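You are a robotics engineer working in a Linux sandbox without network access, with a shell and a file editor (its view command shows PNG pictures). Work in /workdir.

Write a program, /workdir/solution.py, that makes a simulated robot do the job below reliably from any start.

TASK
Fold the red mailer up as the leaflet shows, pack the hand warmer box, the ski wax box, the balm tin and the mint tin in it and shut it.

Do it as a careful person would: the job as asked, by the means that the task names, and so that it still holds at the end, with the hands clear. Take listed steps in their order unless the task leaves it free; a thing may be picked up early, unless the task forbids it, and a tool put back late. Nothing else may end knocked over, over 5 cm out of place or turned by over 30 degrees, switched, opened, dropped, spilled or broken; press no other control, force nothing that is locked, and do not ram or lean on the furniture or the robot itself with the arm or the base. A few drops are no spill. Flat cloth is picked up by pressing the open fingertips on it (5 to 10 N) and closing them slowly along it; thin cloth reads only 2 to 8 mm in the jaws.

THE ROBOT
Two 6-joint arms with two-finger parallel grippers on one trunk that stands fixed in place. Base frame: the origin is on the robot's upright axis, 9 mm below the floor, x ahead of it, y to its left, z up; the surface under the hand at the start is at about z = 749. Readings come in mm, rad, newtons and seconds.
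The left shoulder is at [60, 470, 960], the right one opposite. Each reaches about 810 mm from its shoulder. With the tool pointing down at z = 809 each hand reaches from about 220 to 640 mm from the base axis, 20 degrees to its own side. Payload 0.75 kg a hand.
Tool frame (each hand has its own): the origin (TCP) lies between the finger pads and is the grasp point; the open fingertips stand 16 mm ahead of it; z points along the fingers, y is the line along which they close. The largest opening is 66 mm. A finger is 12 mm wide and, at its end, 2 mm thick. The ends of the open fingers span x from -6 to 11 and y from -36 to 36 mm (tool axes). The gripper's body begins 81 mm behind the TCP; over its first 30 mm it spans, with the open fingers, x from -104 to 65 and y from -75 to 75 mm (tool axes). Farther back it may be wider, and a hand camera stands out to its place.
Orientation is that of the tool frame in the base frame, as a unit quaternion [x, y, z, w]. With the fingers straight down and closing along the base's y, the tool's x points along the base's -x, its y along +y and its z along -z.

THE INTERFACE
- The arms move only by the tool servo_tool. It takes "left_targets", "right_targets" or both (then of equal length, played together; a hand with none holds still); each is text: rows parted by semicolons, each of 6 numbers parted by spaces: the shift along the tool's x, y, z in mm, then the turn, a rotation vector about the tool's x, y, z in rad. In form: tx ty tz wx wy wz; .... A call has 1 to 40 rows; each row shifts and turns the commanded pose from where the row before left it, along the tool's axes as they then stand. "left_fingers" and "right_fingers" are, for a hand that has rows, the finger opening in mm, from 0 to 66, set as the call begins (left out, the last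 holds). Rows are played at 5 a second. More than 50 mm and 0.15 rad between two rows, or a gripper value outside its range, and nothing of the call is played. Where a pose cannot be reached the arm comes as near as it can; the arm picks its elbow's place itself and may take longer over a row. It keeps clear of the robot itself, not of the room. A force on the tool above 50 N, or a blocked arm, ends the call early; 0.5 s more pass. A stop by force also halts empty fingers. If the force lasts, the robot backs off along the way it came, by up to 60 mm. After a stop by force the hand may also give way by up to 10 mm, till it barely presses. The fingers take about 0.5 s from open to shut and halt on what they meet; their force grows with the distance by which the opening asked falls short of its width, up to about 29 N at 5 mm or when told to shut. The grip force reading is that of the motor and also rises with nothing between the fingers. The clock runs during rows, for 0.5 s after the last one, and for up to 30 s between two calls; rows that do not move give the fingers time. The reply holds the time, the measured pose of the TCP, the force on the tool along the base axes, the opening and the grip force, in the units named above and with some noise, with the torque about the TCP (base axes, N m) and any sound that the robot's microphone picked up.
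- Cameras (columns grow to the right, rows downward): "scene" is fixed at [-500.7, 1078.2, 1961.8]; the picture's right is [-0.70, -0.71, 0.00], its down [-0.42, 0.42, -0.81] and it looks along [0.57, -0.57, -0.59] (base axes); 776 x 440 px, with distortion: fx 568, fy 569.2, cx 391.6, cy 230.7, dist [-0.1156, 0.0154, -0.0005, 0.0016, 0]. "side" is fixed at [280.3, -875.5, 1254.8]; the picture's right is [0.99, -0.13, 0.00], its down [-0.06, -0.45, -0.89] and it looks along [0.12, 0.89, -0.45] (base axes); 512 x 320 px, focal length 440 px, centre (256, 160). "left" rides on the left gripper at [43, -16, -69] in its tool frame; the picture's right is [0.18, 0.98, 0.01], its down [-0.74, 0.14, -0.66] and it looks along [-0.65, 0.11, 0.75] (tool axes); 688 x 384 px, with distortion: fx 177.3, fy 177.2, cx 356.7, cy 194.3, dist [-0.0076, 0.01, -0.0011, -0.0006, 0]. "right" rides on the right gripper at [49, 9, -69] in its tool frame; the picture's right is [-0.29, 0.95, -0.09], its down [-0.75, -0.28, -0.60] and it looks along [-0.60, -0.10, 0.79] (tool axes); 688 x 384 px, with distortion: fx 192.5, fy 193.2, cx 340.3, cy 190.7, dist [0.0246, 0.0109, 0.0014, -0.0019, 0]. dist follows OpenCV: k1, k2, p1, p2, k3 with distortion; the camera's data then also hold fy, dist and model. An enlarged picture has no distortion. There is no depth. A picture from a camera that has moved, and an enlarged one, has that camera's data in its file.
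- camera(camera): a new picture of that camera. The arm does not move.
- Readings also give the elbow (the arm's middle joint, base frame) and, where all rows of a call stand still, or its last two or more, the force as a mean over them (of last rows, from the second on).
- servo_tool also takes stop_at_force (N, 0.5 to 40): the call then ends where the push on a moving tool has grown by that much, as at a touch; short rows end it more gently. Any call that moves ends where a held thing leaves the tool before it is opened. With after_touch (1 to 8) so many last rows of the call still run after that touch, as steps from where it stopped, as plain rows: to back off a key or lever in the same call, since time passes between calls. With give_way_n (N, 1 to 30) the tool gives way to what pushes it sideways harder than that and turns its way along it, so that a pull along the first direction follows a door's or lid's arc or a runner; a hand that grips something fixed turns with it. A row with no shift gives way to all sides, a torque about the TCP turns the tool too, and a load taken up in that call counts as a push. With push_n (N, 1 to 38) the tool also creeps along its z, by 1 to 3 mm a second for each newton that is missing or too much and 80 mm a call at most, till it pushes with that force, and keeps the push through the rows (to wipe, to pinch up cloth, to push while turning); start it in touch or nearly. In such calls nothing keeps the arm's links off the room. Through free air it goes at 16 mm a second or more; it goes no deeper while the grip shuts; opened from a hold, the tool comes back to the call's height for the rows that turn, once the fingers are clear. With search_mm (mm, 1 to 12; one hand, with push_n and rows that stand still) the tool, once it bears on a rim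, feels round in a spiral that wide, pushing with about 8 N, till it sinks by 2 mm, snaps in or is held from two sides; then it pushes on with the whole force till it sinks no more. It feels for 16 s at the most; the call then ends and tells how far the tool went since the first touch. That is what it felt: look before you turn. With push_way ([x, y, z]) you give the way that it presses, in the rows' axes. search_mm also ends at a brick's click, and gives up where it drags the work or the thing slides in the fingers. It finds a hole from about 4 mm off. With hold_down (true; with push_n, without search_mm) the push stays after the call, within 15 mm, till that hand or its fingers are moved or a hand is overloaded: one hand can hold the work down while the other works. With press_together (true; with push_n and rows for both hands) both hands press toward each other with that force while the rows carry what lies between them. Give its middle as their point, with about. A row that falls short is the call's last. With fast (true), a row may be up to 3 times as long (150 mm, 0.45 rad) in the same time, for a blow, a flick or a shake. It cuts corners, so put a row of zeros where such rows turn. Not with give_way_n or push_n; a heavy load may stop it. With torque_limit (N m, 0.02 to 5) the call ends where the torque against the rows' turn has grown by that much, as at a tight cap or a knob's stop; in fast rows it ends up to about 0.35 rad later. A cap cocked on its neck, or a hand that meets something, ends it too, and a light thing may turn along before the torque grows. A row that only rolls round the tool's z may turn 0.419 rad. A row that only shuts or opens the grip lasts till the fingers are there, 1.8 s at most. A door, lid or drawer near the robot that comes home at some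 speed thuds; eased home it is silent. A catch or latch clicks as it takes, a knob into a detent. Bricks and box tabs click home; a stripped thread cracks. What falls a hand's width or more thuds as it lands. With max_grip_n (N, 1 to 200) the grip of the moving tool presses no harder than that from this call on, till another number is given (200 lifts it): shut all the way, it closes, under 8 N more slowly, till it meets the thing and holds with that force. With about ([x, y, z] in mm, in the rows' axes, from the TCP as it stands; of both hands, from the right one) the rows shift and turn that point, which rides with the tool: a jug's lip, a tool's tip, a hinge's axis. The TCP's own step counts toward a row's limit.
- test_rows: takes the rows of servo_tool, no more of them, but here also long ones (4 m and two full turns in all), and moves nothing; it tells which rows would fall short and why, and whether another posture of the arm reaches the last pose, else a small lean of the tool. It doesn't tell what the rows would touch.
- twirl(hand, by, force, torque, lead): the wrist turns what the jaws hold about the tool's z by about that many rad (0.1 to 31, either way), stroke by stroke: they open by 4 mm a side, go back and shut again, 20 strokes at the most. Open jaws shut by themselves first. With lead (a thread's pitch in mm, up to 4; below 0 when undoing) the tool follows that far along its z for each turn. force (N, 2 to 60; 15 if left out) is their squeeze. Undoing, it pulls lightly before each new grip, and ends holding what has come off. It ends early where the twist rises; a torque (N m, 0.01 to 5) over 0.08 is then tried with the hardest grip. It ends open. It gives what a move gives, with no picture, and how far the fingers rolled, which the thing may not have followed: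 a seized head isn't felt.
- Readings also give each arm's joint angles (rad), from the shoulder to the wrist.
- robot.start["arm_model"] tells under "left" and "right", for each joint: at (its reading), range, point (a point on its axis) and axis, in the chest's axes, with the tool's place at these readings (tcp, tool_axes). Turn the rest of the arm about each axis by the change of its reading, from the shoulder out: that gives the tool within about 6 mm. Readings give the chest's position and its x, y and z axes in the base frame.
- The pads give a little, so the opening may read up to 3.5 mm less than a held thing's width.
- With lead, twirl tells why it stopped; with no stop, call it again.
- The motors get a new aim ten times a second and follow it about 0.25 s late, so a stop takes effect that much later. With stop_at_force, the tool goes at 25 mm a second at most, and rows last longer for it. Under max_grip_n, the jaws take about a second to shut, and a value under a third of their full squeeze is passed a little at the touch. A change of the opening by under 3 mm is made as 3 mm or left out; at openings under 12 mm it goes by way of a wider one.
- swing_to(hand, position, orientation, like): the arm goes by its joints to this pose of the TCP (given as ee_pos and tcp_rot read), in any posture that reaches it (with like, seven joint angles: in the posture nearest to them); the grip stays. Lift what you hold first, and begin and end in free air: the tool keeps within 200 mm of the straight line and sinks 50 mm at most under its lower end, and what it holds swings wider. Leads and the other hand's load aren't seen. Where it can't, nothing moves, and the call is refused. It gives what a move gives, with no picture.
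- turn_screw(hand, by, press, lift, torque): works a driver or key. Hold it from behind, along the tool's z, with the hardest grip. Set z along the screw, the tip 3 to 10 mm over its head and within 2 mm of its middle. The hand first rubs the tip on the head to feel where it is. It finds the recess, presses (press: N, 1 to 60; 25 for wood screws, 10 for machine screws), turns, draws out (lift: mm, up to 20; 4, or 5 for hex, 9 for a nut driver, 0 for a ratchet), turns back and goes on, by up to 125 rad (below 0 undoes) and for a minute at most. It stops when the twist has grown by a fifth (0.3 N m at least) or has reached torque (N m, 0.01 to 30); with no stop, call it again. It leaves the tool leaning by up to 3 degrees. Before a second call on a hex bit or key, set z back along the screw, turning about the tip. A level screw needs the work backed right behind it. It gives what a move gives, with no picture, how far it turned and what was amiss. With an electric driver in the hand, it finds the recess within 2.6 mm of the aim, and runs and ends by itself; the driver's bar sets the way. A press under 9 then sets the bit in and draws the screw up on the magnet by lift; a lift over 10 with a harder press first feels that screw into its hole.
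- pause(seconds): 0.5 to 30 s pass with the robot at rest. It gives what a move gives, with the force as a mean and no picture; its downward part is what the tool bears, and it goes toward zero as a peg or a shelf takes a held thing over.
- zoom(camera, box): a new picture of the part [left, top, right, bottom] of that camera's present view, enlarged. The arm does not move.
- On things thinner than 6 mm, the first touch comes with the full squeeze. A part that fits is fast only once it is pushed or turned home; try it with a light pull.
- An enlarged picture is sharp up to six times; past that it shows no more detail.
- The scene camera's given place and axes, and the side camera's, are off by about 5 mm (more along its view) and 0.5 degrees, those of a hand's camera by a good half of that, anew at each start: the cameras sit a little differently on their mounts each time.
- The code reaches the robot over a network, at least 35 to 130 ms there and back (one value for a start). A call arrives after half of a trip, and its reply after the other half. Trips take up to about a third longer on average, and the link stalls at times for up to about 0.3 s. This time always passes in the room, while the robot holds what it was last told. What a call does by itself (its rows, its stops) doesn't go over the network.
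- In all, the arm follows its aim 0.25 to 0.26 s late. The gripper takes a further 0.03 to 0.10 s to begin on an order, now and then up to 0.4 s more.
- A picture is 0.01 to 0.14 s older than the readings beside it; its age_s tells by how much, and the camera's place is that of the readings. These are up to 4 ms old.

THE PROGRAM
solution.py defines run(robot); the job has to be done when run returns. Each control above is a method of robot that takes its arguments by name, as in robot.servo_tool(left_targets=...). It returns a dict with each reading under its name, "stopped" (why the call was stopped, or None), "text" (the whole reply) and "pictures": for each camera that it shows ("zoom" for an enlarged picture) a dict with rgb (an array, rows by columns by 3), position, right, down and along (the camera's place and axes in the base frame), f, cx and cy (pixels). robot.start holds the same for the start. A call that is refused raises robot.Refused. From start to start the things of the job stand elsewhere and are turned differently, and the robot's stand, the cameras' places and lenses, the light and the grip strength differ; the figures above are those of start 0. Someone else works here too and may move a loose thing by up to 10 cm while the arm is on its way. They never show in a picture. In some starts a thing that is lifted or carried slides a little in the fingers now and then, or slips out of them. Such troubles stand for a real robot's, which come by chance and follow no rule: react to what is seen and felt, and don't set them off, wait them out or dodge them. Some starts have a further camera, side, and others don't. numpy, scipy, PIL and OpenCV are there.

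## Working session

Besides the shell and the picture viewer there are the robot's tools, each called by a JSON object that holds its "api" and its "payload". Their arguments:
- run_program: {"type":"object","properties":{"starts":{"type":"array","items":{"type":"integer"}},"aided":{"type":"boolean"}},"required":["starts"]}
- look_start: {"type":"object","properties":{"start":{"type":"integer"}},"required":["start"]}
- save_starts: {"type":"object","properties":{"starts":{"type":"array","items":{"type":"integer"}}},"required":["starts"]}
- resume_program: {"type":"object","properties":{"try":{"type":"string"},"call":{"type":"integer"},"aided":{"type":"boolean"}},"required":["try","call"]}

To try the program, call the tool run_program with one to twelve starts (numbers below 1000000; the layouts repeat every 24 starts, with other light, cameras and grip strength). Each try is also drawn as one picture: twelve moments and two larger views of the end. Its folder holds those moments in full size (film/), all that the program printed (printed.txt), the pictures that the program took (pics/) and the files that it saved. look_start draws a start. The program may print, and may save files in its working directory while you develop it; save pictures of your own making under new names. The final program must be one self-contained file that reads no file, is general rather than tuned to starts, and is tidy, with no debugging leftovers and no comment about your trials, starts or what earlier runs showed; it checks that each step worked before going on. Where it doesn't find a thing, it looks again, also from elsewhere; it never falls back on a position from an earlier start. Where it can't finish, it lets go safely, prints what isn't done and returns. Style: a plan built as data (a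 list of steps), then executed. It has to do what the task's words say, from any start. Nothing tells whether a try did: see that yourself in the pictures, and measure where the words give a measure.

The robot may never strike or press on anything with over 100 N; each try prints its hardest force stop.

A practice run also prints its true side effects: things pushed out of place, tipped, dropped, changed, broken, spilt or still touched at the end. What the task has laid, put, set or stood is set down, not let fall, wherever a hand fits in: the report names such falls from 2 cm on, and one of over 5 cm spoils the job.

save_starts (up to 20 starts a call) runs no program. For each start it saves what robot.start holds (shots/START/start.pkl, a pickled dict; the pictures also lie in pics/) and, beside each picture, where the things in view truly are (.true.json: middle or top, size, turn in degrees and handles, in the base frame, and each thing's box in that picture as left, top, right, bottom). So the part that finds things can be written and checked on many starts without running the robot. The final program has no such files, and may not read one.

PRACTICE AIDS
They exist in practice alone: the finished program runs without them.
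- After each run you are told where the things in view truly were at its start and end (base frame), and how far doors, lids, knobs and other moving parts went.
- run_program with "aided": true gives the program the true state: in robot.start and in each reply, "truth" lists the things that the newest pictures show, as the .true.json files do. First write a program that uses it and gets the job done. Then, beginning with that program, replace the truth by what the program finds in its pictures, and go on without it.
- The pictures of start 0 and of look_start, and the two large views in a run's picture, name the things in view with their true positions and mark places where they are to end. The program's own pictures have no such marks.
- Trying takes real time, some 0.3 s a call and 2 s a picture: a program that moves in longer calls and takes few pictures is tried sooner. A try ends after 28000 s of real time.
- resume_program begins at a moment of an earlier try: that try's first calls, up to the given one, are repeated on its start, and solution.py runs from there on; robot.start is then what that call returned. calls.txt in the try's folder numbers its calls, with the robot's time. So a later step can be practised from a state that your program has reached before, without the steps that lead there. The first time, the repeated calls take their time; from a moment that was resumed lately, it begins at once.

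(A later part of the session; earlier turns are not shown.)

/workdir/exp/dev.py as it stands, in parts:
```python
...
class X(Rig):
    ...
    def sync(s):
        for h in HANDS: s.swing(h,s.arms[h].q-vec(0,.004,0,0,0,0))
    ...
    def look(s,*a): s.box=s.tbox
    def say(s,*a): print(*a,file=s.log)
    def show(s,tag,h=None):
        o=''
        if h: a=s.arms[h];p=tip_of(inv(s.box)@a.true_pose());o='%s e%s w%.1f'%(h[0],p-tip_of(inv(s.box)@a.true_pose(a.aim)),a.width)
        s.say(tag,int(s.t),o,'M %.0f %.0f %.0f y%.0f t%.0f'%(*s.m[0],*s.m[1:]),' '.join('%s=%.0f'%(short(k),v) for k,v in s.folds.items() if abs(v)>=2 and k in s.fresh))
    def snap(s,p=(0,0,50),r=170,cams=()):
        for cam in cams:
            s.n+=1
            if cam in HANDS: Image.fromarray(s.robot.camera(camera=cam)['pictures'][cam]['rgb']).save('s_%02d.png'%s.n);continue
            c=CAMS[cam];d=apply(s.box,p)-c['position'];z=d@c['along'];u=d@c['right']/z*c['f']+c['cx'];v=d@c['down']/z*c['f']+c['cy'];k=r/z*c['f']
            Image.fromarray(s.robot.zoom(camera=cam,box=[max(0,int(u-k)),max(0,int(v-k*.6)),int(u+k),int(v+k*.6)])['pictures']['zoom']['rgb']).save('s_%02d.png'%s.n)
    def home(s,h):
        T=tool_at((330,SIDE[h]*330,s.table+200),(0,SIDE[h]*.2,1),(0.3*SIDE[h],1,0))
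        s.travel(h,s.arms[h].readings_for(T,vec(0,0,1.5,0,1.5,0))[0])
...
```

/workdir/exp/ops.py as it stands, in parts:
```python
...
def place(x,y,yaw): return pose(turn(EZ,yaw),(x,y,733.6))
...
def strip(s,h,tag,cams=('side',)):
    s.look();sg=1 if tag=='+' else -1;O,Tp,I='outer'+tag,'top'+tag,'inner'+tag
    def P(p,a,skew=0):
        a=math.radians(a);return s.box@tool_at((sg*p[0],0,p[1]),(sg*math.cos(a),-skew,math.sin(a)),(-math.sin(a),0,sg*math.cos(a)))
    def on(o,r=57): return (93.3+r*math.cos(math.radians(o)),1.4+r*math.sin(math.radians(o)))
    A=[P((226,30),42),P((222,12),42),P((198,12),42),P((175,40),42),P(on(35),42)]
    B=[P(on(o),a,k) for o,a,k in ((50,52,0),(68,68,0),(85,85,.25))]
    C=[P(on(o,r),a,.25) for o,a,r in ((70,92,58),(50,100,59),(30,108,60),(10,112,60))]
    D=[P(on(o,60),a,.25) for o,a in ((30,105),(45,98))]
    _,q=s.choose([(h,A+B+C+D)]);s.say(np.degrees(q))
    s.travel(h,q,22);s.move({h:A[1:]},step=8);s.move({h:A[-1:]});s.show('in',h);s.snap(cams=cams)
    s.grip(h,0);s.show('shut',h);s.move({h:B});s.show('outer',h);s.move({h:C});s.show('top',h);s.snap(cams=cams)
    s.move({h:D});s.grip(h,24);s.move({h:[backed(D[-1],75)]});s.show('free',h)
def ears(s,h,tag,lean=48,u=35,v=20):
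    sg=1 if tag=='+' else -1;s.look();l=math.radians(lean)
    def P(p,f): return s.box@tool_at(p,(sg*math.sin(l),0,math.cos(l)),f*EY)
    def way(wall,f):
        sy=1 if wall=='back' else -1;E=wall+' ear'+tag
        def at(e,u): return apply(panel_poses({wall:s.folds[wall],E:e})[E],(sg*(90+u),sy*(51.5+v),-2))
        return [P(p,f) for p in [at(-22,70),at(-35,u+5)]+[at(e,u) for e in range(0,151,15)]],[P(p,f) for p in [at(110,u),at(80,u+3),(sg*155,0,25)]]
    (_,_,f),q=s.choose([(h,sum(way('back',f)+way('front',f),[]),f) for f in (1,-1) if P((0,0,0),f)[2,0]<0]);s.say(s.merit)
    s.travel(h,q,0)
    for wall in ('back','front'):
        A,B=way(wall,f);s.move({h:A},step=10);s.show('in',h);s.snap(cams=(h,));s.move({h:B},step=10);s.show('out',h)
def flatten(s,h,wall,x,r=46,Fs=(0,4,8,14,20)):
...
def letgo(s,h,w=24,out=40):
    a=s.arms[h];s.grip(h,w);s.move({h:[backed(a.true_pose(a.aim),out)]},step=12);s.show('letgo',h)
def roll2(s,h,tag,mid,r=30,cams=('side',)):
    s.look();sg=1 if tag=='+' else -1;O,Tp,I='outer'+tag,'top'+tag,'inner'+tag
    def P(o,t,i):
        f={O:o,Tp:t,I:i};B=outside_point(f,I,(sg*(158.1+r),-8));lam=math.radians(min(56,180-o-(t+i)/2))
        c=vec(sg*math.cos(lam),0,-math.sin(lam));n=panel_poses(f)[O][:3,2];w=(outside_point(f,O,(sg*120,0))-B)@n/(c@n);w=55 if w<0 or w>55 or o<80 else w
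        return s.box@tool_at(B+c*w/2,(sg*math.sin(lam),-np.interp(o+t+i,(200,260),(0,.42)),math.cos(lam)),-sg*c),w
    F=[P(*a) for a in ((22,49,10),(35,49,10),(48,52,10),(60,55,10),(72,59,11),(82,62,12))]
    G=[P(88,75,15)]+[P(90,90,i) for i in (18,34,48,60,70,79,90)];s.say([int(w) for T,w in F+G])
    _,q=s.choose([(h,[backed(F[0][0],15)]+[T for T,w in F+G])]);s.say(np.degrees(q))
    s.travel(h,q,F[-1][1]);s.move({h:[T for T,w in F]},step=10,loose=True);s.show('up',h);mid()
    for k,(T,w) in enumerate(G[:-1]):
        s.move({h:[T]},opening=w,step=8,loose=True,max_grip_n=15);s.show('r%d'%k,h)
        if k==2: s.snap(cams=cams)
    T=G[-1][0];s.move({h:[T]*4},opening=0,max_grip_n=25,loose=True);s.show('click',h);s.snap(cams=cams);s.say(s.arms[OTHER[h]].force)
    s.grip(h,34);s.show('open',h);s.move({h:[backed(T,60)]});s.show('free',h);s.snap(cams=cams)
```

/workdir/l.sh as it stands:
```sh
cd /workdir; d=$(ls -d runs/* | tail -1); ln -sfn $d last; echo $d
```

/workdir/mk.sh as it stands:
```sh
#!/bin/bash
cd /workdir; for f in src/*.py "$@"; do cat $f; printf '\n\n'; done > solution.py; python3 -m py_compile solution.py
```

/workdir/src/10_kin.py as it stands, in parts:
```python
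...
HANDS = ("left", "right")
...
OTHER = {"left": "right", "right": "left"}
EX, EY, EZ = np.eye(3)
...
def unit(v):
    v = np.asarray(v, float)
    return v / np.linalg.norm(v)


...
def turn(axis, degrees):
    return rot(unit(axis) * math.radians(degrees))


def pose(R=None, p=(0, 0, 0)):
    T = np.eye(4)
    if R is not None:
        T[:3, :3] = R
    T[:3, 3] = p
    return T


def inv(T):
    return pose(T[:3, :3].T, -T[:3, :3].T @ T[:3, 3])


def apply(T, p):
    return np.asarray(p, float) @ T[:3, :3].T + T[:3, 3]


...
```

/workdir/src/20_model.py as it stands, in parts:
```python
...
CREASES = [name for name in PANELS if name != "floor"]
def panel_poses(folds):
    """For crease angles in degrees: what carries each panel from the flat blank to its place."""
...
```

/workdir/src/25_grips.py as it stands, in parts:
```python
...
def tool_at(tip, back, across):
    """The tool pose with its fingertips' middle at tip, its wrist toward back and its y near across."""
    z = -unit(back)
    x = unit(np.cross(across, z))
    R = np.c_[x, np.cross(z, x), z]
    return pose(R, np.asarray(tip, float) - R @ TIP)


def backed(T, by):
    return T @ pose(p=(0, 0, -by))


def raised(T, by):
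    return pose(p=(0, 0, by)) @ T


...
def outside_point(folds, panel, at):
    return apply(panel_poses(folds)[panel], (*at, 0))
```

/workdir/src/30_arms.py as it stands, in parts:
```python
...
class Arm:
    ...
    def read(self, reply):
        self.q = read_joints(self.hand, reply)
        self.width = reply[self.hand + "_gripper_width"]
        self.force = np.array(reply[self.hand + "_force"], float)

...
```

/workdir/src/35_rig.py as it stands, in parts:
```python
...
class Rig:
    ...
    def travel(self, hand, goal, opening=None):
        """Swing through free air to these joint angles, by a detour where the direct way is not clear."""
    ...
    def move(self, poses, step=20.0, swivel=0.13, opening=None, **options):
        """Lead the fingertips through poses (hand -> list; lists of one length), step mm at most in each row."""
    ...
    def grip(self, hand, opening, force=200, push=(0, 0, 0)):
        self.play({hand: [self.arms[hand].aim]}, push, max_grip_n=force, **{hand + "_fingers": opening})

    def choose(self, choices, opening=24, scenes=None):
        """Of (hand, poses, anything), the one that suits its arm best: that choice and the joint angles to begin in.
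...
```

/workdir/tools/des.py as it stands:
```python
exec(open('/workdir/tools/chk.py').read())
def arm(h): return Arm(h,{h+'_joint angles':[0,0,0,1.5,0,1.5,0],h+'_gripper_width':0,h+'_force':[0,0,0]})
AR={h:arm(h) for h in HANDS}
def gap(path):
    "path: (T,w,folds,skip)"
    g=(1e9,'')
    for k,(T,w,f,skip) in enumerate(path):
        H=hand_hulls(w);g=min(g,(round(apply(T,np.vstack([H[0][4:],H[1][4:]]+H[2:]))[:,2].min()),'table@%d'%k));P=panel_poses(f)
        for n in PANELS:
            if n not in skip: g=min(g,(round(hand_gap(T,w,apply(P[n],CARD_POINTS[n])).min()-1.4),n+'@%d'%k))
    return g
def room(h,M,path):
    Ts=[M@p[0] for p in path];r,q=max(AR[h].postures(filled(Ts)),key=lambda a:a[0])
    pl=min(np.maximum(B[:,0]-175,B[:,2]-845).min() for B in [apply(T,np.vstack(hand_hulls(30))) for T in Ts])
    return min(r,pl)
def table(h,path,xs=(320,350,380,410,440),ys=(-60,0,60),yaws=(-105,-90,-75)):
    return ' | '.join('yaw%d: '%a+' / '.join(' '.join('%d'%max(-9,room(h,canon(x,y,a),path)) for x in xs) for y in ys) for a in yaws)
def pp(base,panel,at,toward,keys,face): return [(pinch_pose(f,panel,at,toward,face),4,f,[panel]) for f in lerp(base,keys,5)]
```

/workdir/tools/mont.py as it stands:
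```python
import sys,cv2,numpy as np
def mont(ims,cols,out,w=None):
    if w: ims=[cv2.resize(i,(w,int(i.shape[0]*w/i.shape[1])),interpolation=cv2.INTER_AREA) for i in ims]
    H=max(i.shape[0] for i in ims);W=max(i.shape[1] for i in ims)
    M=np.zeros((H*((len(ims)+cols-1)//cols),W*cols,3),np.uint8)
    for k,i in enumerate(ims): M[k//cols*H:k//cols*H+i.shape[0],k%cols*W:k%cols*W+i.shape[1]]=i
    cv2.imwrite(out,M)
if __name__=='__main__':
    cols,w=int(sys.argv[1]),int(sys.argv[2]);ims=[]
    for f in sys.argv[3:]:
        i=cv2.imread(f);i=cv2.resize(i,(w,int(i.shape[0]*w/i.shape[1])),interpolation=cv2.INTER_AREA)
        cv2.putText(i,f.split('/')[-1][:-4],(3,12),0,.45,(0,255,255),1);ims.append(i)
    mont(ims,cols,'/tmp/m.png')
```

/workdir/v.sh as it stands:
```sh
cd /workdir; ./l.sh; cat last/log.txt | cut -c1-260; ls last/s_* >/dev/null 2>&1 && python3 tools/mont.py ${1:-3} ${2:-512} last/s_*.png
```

```bash
cd /workdir && python3 - <<'E'
exec(open('tools/des.py').read())
BOX={k:90 for k in CREASES};BOX.update({'lid':0,'tuck':0,'wing+':0,'wing-':0})
def T(p,h='left'): return table(h,p,yaws=(-90,))
for w in (0,60):
  for ps in (15,22):
    for f in (1,-1):
        p=pp({**BOX,'wing-':w},'tuck',(-58,240),180-ps,[{'tuck':0},{'tuck':118}],f);print('tuck',w,ps,f,gap(p),T(p))
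def corner(lid,wing,gam,face,sg=-1,a=22,b=22,s=183):
    W='wing'+('+' if sg>0 else '-');f={**BOX,'tuck':65,'lid':lid,'wing+':wing,'wing-':wing}
    A=outside_point(f,W,(sg*(82+a),s));B=outside_point(f,'lid',(sg*(82-b),s));L=panel_poses(f)['lid'][:3,:3];c=unit(A-B)
    out=np.cross(c,L[:,1]);out*=np.sign(out[0]*sg);g=math.radians(gam)
    return tool_at((A+B)/2,out*math.cos(g)+L[:,1]*math.sin(g),c*face),np.linalg.norm(A-B),f,['lid',W]
for a,b in ((22,22),(24,16),(26,14)):
  for g0,g1 in ((55,0),(40,0)):
    for face in (1,-1):
        p=[corner(0,55,g0,face,a=a,b=b),corner(0,97,g0,face,a=a,b=b)]+[corner(l,97,np.interp(l,(0,55),(g0,g1)),face,a=a,b=b) for l in (18,36,55,67)];print(a,b,g0,g1,face,gap(p),T(p),[int(x[1]) for x in p[:2]])
for lean in (55,70):
    for roll in (0,90,180,270):
        l=math.radians(lean);d=EX;b=d*math.sin(l)+EZ*math.cos(l);p=[]
        for lid,w in ((0,50),(0,97),(25,97),(52,97)):
            f={**BOX,'lid':lid,'tuck':65,'wing+':w,'wing-':90};p.append((tool_at(apply(panel_poses(f)['wing+'],(82+25,176,-2)),b,turn(b,roll)@np.cross(EZ,d)),0,f,['wing+']))
        print(lean,roll,gap(p),T(p,'right'))
E
```

```text
tuck 0 15 1 (2, 'wing-@5') yaw-90: 22 25 23 21 19 / 28 28 26 24 22 / 30 29 28 26 24
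tuck 0 15 -1 (6, 'wing-@5') yaw-90: 17 25 23 21 19 / 17 21 23 24 22 / 12 15 18 20 22
tuck 0 22 1 (8, 'wing-@5') yaw-90: 10 14 18 20 18 / 17 21 25 23 21 / 26 28 27 25 23
tuck 0 22 -1 (13, 'wing-@5') yaw-90: 15 23 22 20 18 / 13 16 19 22 21 / 7 10 13 16 19
tuck 60 15 1 (-11, 'wing-@5') yaw-90: 22 25 23 21 19 / 28 28 26 24 22 / 30 29 28 26 24
tuck 60 15 -1 (-12, 'wing-@5') yaw-90: 17 25 23 21 19 / 17 21 23 24 22 / 12 15 18 20 22
tuck 60 22 1 (-12, 'wing-@5') yaw-90: 10 14 18 20 18 / 17 21 25 23 21 / 26 28 27 25 23
tuck 60 22 -1 (-12, 'wing-@5') yaw-90: 15 23 22 20 18 / 13 16 19 22 21 / 7 10 13 16 19
22 22 55 0 1 (4, 'inner-@5') yaw-90: 15 1 -9 -9 -9 / 27 21 10 -5 -9 / 34 29 23 14 -3 [40, 31]
22 22 55 0 -1 (2, 'tuck@0') yaw-90: 11 1 -9 -9 -9 / 16 11 4 -8 -9 / 19 15 9 3 -9 [40, 31]
22 22 40 0 1 (4, 'inner-@5') yaw-90: 9 -6 -9 -9 -9 / 20 13 0 -9 -9 / 26 21 14 1 -9 [40, 31]
22 22 40 0 -1 (4, 'inner-@5') yaw-90: 3 -6 -9 -9 -9 / 7 2 -6 -9 -9 / 9 4 -1 -9 -9 [40, 31]
24 16 55 0 1 (1, 'inner-@5') yaw-90: 21 11 -4 -9 -9 / 30 25 18 3 -9 / 36 32 26 20 5 [36, 29]
24 16 55 0 -1 (1, 'inner-@5') yaw-90: 17 11 -3 -9 -9 / 21 16 11 2 -9 / 23 19 14 8 0 [36, 29]
24 16 40 0 1 (1, 'inner-@5') yaw-90: 15 5 -9 -9 -9 / 24 18 10 -5 -9 / 30 25 19 11 -6 [36, 29]
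24 16 40 0 -1 (1, 'inner-@5') yaw-90: 11 4 -9 -9 -9 / 13 8 2 -9 -9 / 13 9 4 -1 -9 [36, 29]
26 14 55 0 1 (-2, 'outer-@5') yaw-90: 23 16 0 -9 -9 / 31 26 20 7 -8 / 36 33 28 21 9 [37, 29]
26 14 55 0 -1 (-2, 'top-@5') yaw-90: 20 14 1 -9 -9 / 23 19 13 6 -8 / 25 21 16 11 4 [37, 29]
26 14 40 0 1 (-2, 'outer-@5') yaw-90: 18 11 -4 -9 -9 / 25 20 13 0 -9 / 31 26 21 13 0 [37, 29]
26 14 40 0 -1 (-2, 'top-@5') yaw-90: 14 8 -3 -9 -9 / 16 11 6 -2 -9 / 16 12 7 1 -7 [37, 29]
55 0 (8, 'lid@3') yaw-90: 42 45 43 40 37 / 42 42 40 37 34 / 36 37 35 33 29
55 90 (6, 'lid@3') yaw-90: 43 45 43 40 37 / 42 42 40 37 34 / 36 37 35 32 29
55 180 (6, 'lid@3') yaw-90: 43 46 43 40 37 / 41 43 40 37 34 / 35 37 36 33 30
55 270 (7, 'lid@3') yaw-90: 22 39 43 40 37 / 22 39 40 37 34 / 22 37 36 33 30
70 0 (12, 'lid@2') yaw-90: 38 36 34 32 30 / 36 34 32 30 28 / 33 31 29 27 24
70 90 (10, 'lid@2') yaw-90: 38 37 35 32 30 / 36 35 33 30 28 / 33 32 29 27 24
70 180 (10, 'lid@3') yaw-90: 39 37 35 33 31 / 37 35 33 31 28 / 34 32 30 28 25
70 270 (12, 'lid@3') yaw-90: 9 37 35 33 30 / 9 35 33 31 28 / 9 32 30 27 25
```

```bash
cd /workdir && python3 - <<'E'
o=open('exp/ops.py').read()
a=o.index("    T=G[-1][0];s.move({h:[T]*4},opening=0")
o=o[:a]+'''    T=G[-1][0];s.heard=''
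    for n in range(3):
        s.move({h:[T]*4},opening=0,max_grip_n=20,loose=True);s.show('sq',h)
        if 'click' not in s.heard: s.move({h:[raised(T,-3)]*2},push=(0,0,-28),step=2,loose=True);s.show('down',h)
        s.move({h:[raised(T,-3)]},loose=True);s.move({h:[raised(T,-3)]*2},opening=20,loose=True)
        if 'click' in s.heard: break
    s.show('open',h);s.move({h:[backed(T,60)]});s.show('free',h);s.snap(cams=cams)
def wallhold(s,h,tag,to):
    s.look();sg=1 if tag=='+' else -1;T=tool_at((sg*90,-10,42),(0,-.42,1),-sg*EX)
    _,q=s.choose([(h,[s.box@backed(T,40),s.box@T,to@T])]);s.travel(h,q,30);s.move({h:[s.box@T]},step=8);s.grip(h,0,20);s.move({h:[to@T]},step=8)
    s.move({h:[to@T]},push=(0,0,-3));s.show('wallhold',h)
def pack(s,name,x,z):
    s.look();t=s.items[name];W=t['size'][1];s.say(t)
    def G(M,z): return M@tool_at((0,0,z+7),(0,-.38,1),-EX)
    P=G(s.box@pose(p=(x,2,0)),z);assert (inv(s.box)@P)[1,0]>0
    ch=[(h,[raised(A,40),A],A) for h in HANDS for k in (90,270) for A in [G(place(*t['centre'][:2],t['yaw']+k),0)]]
    (h,_,A),q=s.choose(ch,66);s.say(h,s.merit);s.home(OTHER[h])
    s.travel(h,q,66);s.move({h:[A]},step=8);s.grip(h,0,9);s.show('got',h);s.move({h:[raised(A,110)]})
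    _,q=s.choose([(h,[raised(P,85),P])]);s.travel(h,q);s.move({h:[raised(P,8)]},step=10);s.move({h:[P]},step=3);s.show('put',h);s.snap(cams=(h,))
    s.grip(h,W+5);s.move({h:[raised(P,85)]});s.show('left',h);s.say(apply(inv(s.tbox),s.items[name]['centre']))
    return z+t['size'][2]
def shut(s,h,tag,cams=('side',)):
    s.look();g=OTHER[h];sg=1 if tag=='+' else -1;W='wing'+tag;V='wing'+('-' if sg>0 else '+');BOX={'back':90};M=s.box
    def corner(lid,wing=94,a=23,b=18,y=183):
        f={**BOX,'lid':lid,W:wing};A=outside_point(f,W,(sg*(82+a),y));B=outside_point(f,'lid',(sg*(82-b),y));L=panel_poses(f)['lid'][:3,:3];c=unit(A-B)
        out=np.cross(c,L[:,1]);out*=np.sign(out[0]*sg);k=math.radians(np.interp(lid,(0,55),(55,0)))
        return M@tool_at((A+B)/2,out*math.cos(k)+L[:,1]*math.sin(k),-sg*c)
    def poke(lid,wing,off=0): return M@tool_at(apply(panel_poses({**BOX,'lid':lid,V:wing})[V],(-sg*(82+25),176,-3-off)),(-sg*.9,0,.45),-sg*EY)
    def tuck(lid,t,off=0):
        d=turn(EZ,-sg*35)@-EY;return M@tool_at(apply(panel_poses({**BOX,'lid':lid,'tuck':t})['tuck'],(-sg*20,208.5+27,-4-off)),d*.8+EZ*.6,-np.cross(EZ,d))
    def press(lid,off=0): return M@tool_at(apply(panel_poses({**BOX,'lid':lid})['lid'],(-sg*25,196,-3-off)),(-sg*.6,-.1,1),-sg*EY)
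    _,q=s.choose([(h,[backed(corner(0),45)]+[corner(l) for l in (0,20,40,67)])]);s.say(s.merit);s.travel(h,q,62)
    _,q=s.choose([(g,[poke(0,50,20),poke(0,94),poke(52,94)])]);s.say(s.merit);s.travel(g,q,0)
    s.move({h:[corner(0)]},step=8);s.show('at',h);s.move({h:[corner(0)]*3},opening=29,loose=True);s.show('shut',h)
    s.move({g:[poke(0,w) for w in (50,70,94)]},step=8,loose=True);s.show('poke',g);s.snap((0,30,100),cams=cams)
    for ls in ((10,20,30),(38,45,50)):
        s.move({h:[corner(l) for l in ls],g:[poke(l,94) for l in ls]},step=8,loose=True);s.show('lower',h)
    s.snap((0,30,100),cams=cams)
    s.move({g:[poke(50,94,40)]},loose=True)
    _,q=s.choose([(g,[tuck(50,55,20),tuck(50,112),tuck(67,105)])]);s.say(s.merit);s.travel(g,q)
    s.move({g:[tuck(50,t) for t in (55,75,95,113)]},step=6,loose=True);s.show('tuck',g);s.snap((0,30,100),cams=cams)
    s.move({h:[corner(l) for l in (56,62,67)],g:[tuck(56,113),tuck(62,111),tuck(67,106)]},step=5,loose=True);s.show('tucked',g);s.snap((0,30,100),cams=cams)
    s.move({g:[tuck(67,100,25)]},loose=True)
    _,q=s.choose([(g,[press(67,25),press(90)])]);s.say(s.merit);s.travel(g,q);s.move({g:[press(68)]},step=6,loose=True)
    s.move({h:[corner(67)]},opening=36,loose=True);s.move({h:[backed(corner(67),50)]},loose=True);s.show('off',h)
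    s.move({g:[press(l) for l in (75,82,90)]},step=4);s.show('down',g);s.move({g:[press(90)]},push=(0,0,-10));s.show('press',g)
    s.move({g:[press(90,50)]});s.show('end',g);s.snap(cams=cams)
'''
o=o.replace("if P((0,0,0),f)[2,0]<0]","]").replace("lean=48","lean=45").replace(";s.snap(cams=(h,));s.move({h:B}",";s.move({h:B}")
open('exp/ops.py','w').write(o)
E
cat > exp/f9.py <<'E'
def main(s):
    L,R=HANDS;s.sync();s.folds.update({'front':89,'back':90,'inner-':13,'back ear+':90})
    s.home(L)
    wallhold(s,R,'+',place(380,-10,-90))
    ears(s,L,'-')
    strip(s,L,'-',cams=())
    roll2(s,L,'-',lambda:0,cams=())
    letgo(s,R,30)
E
./mk.sh exp/dev.py exp/ops.py exp/f9.py;  python3 tools/fake.py 376 -21 -70; cut -c1-100 /tmp/fk/log.txt | tail -2
```

```text
EXC no posture of the arm has room for this
ok
wallhold 11 r e[-1.9  1.8  0.9] w0.0 M 376 -21 735 y-70 t0 
[('run', 575), ('main', 737), ('ears', 643), ('choose', 522)] Trouble('no posture of the arm has roo
```

{"api": "resume_program", "payload": {"try": "044_start14", "call": 297, "aided": true}}

```text
start 14: the program ran to its end; ended at 788 s after 57 calls; force stops 0; side effects: none; picture: runs/045_start14/film.png
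truly, at the start (base frame, mm): red mailer middle [357.0, 6.0, 735.0], turned -93.0 degrees; hand warmer box middle [453.0, -316.0, 741.0], turned -24.0 degrees; red mailer inside top [361.0, 6.0, 736.0], turned -93.0 degrees; ski wax box middle [340.0, -300.0, 742.0], turned 87.0 degrees; balm tin middle [326.0, 293.0, 742.0], turned -116.0 degrees; mint tin middle [445.0, 304.0, 742.0], turned -64.0 degrees; red mailer left wall top middle [364.0, 161.0, 735.0], turned to -0.0 degrees (shut 90.0, open 0.0); red mailer left outer wall middle [363.0, 128.0, 735.0], turned to -0.0 degrees (shut 90.0, open 0.0); red mailer left inner wall middle [366.0, 192.0, 735.0], turned to -0.0 degrees (shut 90.0, open 0.0); red mailer left back ear middle [441.0, 115.0, 735.0], turned to 0.0 degrees (shut 90.0, open 0.0); red mailer left front ear middle [283.0, 122.0, 735.0], turned to -0.0 degrees (shut 90.0, open 0.0); red mailer left lid wing middle [521.0, 102.0, 735.0], turned to 0.0 degrees (shut 90.0, open 0.0); red mailer back wall middle [438.0, 2.0, 735.0], turned to -0.0 degrees (shut 90.0, open 0.0); red mailer front wall middle [277.0, 10.0, 735.0], turned to 0.0 degrees (shut 90.0, open 0.0); red mailer lid middle [516.0, -1.0, 735.0], turned to -0.0 degrees (shut 90.0, open 0.0); red mailer right front ear middle [273.0, -103.0, 735.0], turned to -0.0 degrees (shut 90.0, open 0.0)
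truly, at the end (base frame, mm): red mailer middle [377.0, -8.0, 735.0], turned -88.0 degrees; hand warmer box middle [453.0, -316.0, 741.0], turned -24.0 degrees; red mailer inside top [381.0, -8.0, 736.0], turned -88.0 degrees; ski wax box middle [313.0, -281.0, 742.0], turned 82.0 degrees; balm tin middle [326.0, 293.0, 742.0], turned -116.0 degrees; mint tin middle [445.0, 304.0, 742.0], turned -64.0 degrees; red mailer right wall top middle [380.0, -99.0, 793.0], turned to 84.9 degrees (shut 90.0, open 0.0); red mailer left inner wall middle [374.0, 95.0, 799.0], turned to 44.6 degrees (shut 90.0, open 0.0); red mailer right front ear middle [350.0, -99.0, 763.0], turned to 89.4 degrees (shut 90.0, open 0.0); red mailer right inner wall middle [380.0, -95.0, 765.0], turned to 94.3 degrees (shut 90.0, open 0.0); red mailer right outer wall middle [380.0, -102.0, 764.0], turned to 89.5 degrees (shut 90.0, open 0.0); red mailer left front ear middle [344.0, 82.0, 763.0], turned to 84.9 degrees (shut 90.0, open 0.0); red mailer left wall top middle [373.0, 121.0, 783.0], turned to 57.8 degrees (shut 90.0, open 0.0); red mailer right lid wing middle [435.0, -110.0, 843.0], turned to 0.1 degrees (shut 90.0, open 0.0); red mailer left outer wall middle [373.0, 104.0, 757.0], turned to 50.2 degrees (shut 90.0, open 0.0); red mailer left lid wing middle [429.0, 96.0, 843.0], turned to -0.5 degrees (shut 90.0, open 0.0)
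truly, parts that move: red mailer left wall top turns from 90 (shut) to 0 (open) degrees: -0 at the start, -1.3 to 98.7 on the way, 57.8 at the end; red mailer left outer wall turns from 90 (shut) to 0 (open) degrees: -0 at the start, -0 to 90.4 on the way, 50.2 at the end; red mailer left inner wall turns from 90 (shut) to 0 (open) degrees: -0 at the start, -0 to 79 on the way, 44.6 at the end; red mailer left back ear turns from 90 (shut) to 0 (open) degrees: 0 at the start, 0 to 137 on the way, 89.3 at the end; red mailer left front ear turns from 90 (shut) to 0 (open) degrees: -0 at the start, -6.5 to 145.6 on the way, 84.9 at the end; red mailer left lid wing turns from 90 (shut) to 0 (open) degrees: 0 at the start, -0.5 to 0.4 on the way, -0.5 at the end; red mailer back wall turns from 90 (shut) to 0 (open) degrees: -0 at the start, -0 to 89.6 on the way, 87.7 at the end; red mailer front wall turns from 90 (shut) to 0 (open) degrees: 0 at the start, 0 to 89.3 on the way, 88.2 at the end
```

```bash
cd /workdir && ./v.sh 2 500 | grep -v "^at" | cut -c1-150
```

```text
runs/045_start14
wallhold 701 r e[-0.3  0.6  0.3] w8.7 M 381 -11 735 y-89 t0 F=88 B=90 o+=90 t+=88 i+=92 fe+=90 be-=46
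0.9546314972546028
in 709 l e[-2.2  1.4 -1.3] w0.0 M 387 -14 735 y-92 t0 F=87 B=90 o+=90 t+=88 i+=92 fe+=90 fe-=-6 be-=137
out 712 l e[-1.8  0.9 -1.2] w0.0 M 385 -13 735 y-91 t0 F=87 B=89 o+=90 t+=88 i+=92 fe+=90 i-=14 fe-=-6 be-=70
in 718 l e[-1.3  3.3 -0.2] w0.0 M 380 -12 735 y-88 t0 F=89 B=90 o+=90 t+=88 i+=92 fe+=90 fe-=146 be-=70
out 721 l e[-0.2 -0.7 -0.2] w0.0 M 380 -12 735 y-88 t0 F=88 B=89 o+=90 t+=88 i+=92 fe+=90 i-=14 fe-=75 be-=70
[-16.6  31.6 125.6 -88.   45.6  58.7]
in 730 l e[-5.3  1.8 -4.7] w22.5 M 382 -13 735 y-89 t0 F=88 B=87 o+=90 t+=88 i+=93 fe+=90 o-=19 t-=5 i-=20 fe-=76 be-=72
shut 732 l e[-4.3  1.6 -4.6] w2.3 M 383 -14 735 y-89 t0 F=87 B=88 o+=90 t+=88 i+=93 fe+=90 o-=28 t-=7 i-=12 fe-=80 be-=78
outer 734 l e[-0.2  2.2  3.4] w2.3 M 382 -14 735 y-89 t0 F=88 B=87 o+=90 t+=88 i+=93 fe+=90 o-=83 i-=5 fe-=89 be-=89
top 736 l e[ 6.2  6.7 15.7] w3.2 M 383 -12 735 y-90 t0 F=88 B=87 o+=90 t+=88 i+=93 fe+=90 o-=23 t-=74 i-=15 fe-=78 be-=76
free 741 l e[-0.4  0.5 -1.3] w24.2 M 381 -11 735 y-89 t0 F=88 o+=90 t+=88 i+=93 fe+=90 t-=38 i-=16 fe-=82
[55, 55, 55, 55, 55, 53, 53, 45, 38, 31, 25, 20, 15, 9]
[-20.4  33.9 123.5 -96.2  49.6  62.6]
up 752 l e[-1.8 -0.2 -1.1] w53.4 M 381 -11 735 y-89 t0 F=88 B=88 o+=90 t+=88 i+=93 fe+=90 o-=83 t-=51 i-=22 fe-=89 be-=89
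r0 753 l e[-0.6  0.5  1.6] w53.4 M 381 -11 735 y-89 t0 F=88 B=88 o+=90 t+=88 i+=93 fe+=90 o-=90 t-=61 i-=27 fe-=89 be-=89
r1 754 l e[0.3 0.2 2.5] w45.8 M 381 -11 735 y-89 t0 F=88 B=88 o+=90 t+=88 i+=93 fe+=90 o-=90 t-=74 i-=31 fe-=90 be-=90
r2 755 l e[0.7 1.3 3. ] w38.6 M 381 -11 735 y-89 t0 F=88 B=87 o+=90 t+=88 i+=93 fe+=90 o-=90 t-=84 i-=36 fe-=90 be-=90
r3 757 l e[0.7 1.8 3.2] w31.5 M 382 -12 735 y-89 t0 F=90 B=87 o+=90 t+=88 i+=93 fe+=90 o-=88 t-=96 i-=38 fe-=89 be-=89
r4 758 l e[0.9 1.2 3. ] w25.1 M 382 -12 735 y-89 t0 F=88 B=87 o+=90 t+=88 i+=93 fe+=90 o-=90 t-=99 i-=48 fe-=89 be-=89
TEXT ['stopped in row 2 (left hand): the held thing left the tool; the commanded pose is now the measured one']
r5 762 l e[0.5 1.  2.3] w19.6 M 381 -12 735 y-89 t0 F=88 B=87 o+=90 t+=88 i+=93 fe+=90 o-=90 t-=99 i-=61 fe-=90 be-=90
r6 764 l e[2.5 1.  3.3] w18.4 M 381 -11 735 y-90 t0 F=88 B=88 o+=90 t+=88 i+=93 fe+=90 o-=90 t-=99 i-=61 fe-=89 be-=89
sq 765 l e[3.4 1.7 3.5] w18.2 M 382 -11 735 y-90 t0 F=86 B=89 o+=90 t+=88 i+=93 fe+=90 o-=89 t-=98 i-=62 fe-=89 be-=89
down 767 l e[3.9 1.8 6.9] w18.2 M 381 -11 735 y-90 t0 F=88 B=88 o+=90 t+=88 i+=93 fe+=90 o-=89 t-=98 i-=62 fe-=89 be-=89
sq 772 l e[2.8 0.4 4.4] w17.7 M 380 -10 735 y-90 t0 F=87 B=87 o+=90 t+=87 i+=93 fe+=90 o-=89 t-=94 i-=69 fe-=89 be-=89
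down 773 l e[2.6 0.7 7.1] w17.7 M 380 -10 735 y-90 t0 F=88 B=89 o+=90 t+=87 i+=93 fe+=90 o-=89 t-=94 i-=69 fe-=89 be-=89
sq 778 l e[3.9 2.7 4.5] w16.3 M 381 -11 735 y-90 t0 F=89 B=88 o+=90 t+=87 i+=93 fe+=90 o-=89 t-=87 i-=78 fe-=89 be-=89
down 780 l e[2.7 3.3 6. ] w16.6 M 381 -11 735 y-90 t0 F=89 B=88 o+=90 t+=87 i+=93 fe+=90 o-=89 t-=87 i-=78 fe-=89 be-=89
open 783 l e[3.8 2.7 6.2] w21.4 M 381 -11 735 y-90 t0 F=89 B=88 o+=90 t+=87 i+=93 fe+=90 o-=89 t-=90 i-=71 fe-=89 be-=89
free 785 l e[ 0.  -1.2 -0.6] w21.2 M 377 -8 735 y-88 t0 F=88 o+=90 t+=86 i+=94 fe+=89 o-=50 t-=58 i-=45 fe-=85
letgo 787 r e[-1.1  1.5  0.6] w29.7 M 377 -8 735 y-88 t0 F=88 o+=90 t+=85 i+=94 fe+=89 o-=50 t-=58 i-=45 fe-=85
```

```bash
cd /workdir && ls && wc -l src/*.py exp/*.py tools/*.py
```

```text
__pycache__
exp
l.sh
last
mk.sh
pics
runs
shots
solution.py
src
src_old
start0
tools
v.sh
  111 src/10_kin.py
  107 src/20_model.py
   25 src/25_grips.py
   91 src/30_arms.py
  182 src/35_rig.py
   50 exp/dev.py
   36 exp/e1.py
   46 exp/e2.py
   40 exp/e3.py
   21 exp/e4.py
   35 exp/e5.py
   28 exp/e6.py
   23 exp/e7.py
   17 exp/e8.py
   10 exp/e9.py
    7 exp/f1.py
   10 exp/f2.py
    9 exp/f3.py
    8 exp/f4.py
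   20 exp/f5.py
   33 exp/f6.py
   12 exp/f7.py
   12 exp/f8.py
    8 exp/f9.py
   69 exp/lib0.py
   23 exp/lib1.py
  152 exp/ops.py
   73 tools/cal1.py
   38 tools/cal2.py
   39 tools/chk.py
   24 tools/db.py
   10 tools/db2.py
   18 tools/des.py
   28 tools/fake.py
   13 tools/mont.py
   10 tools/room.py
 1438 total
```

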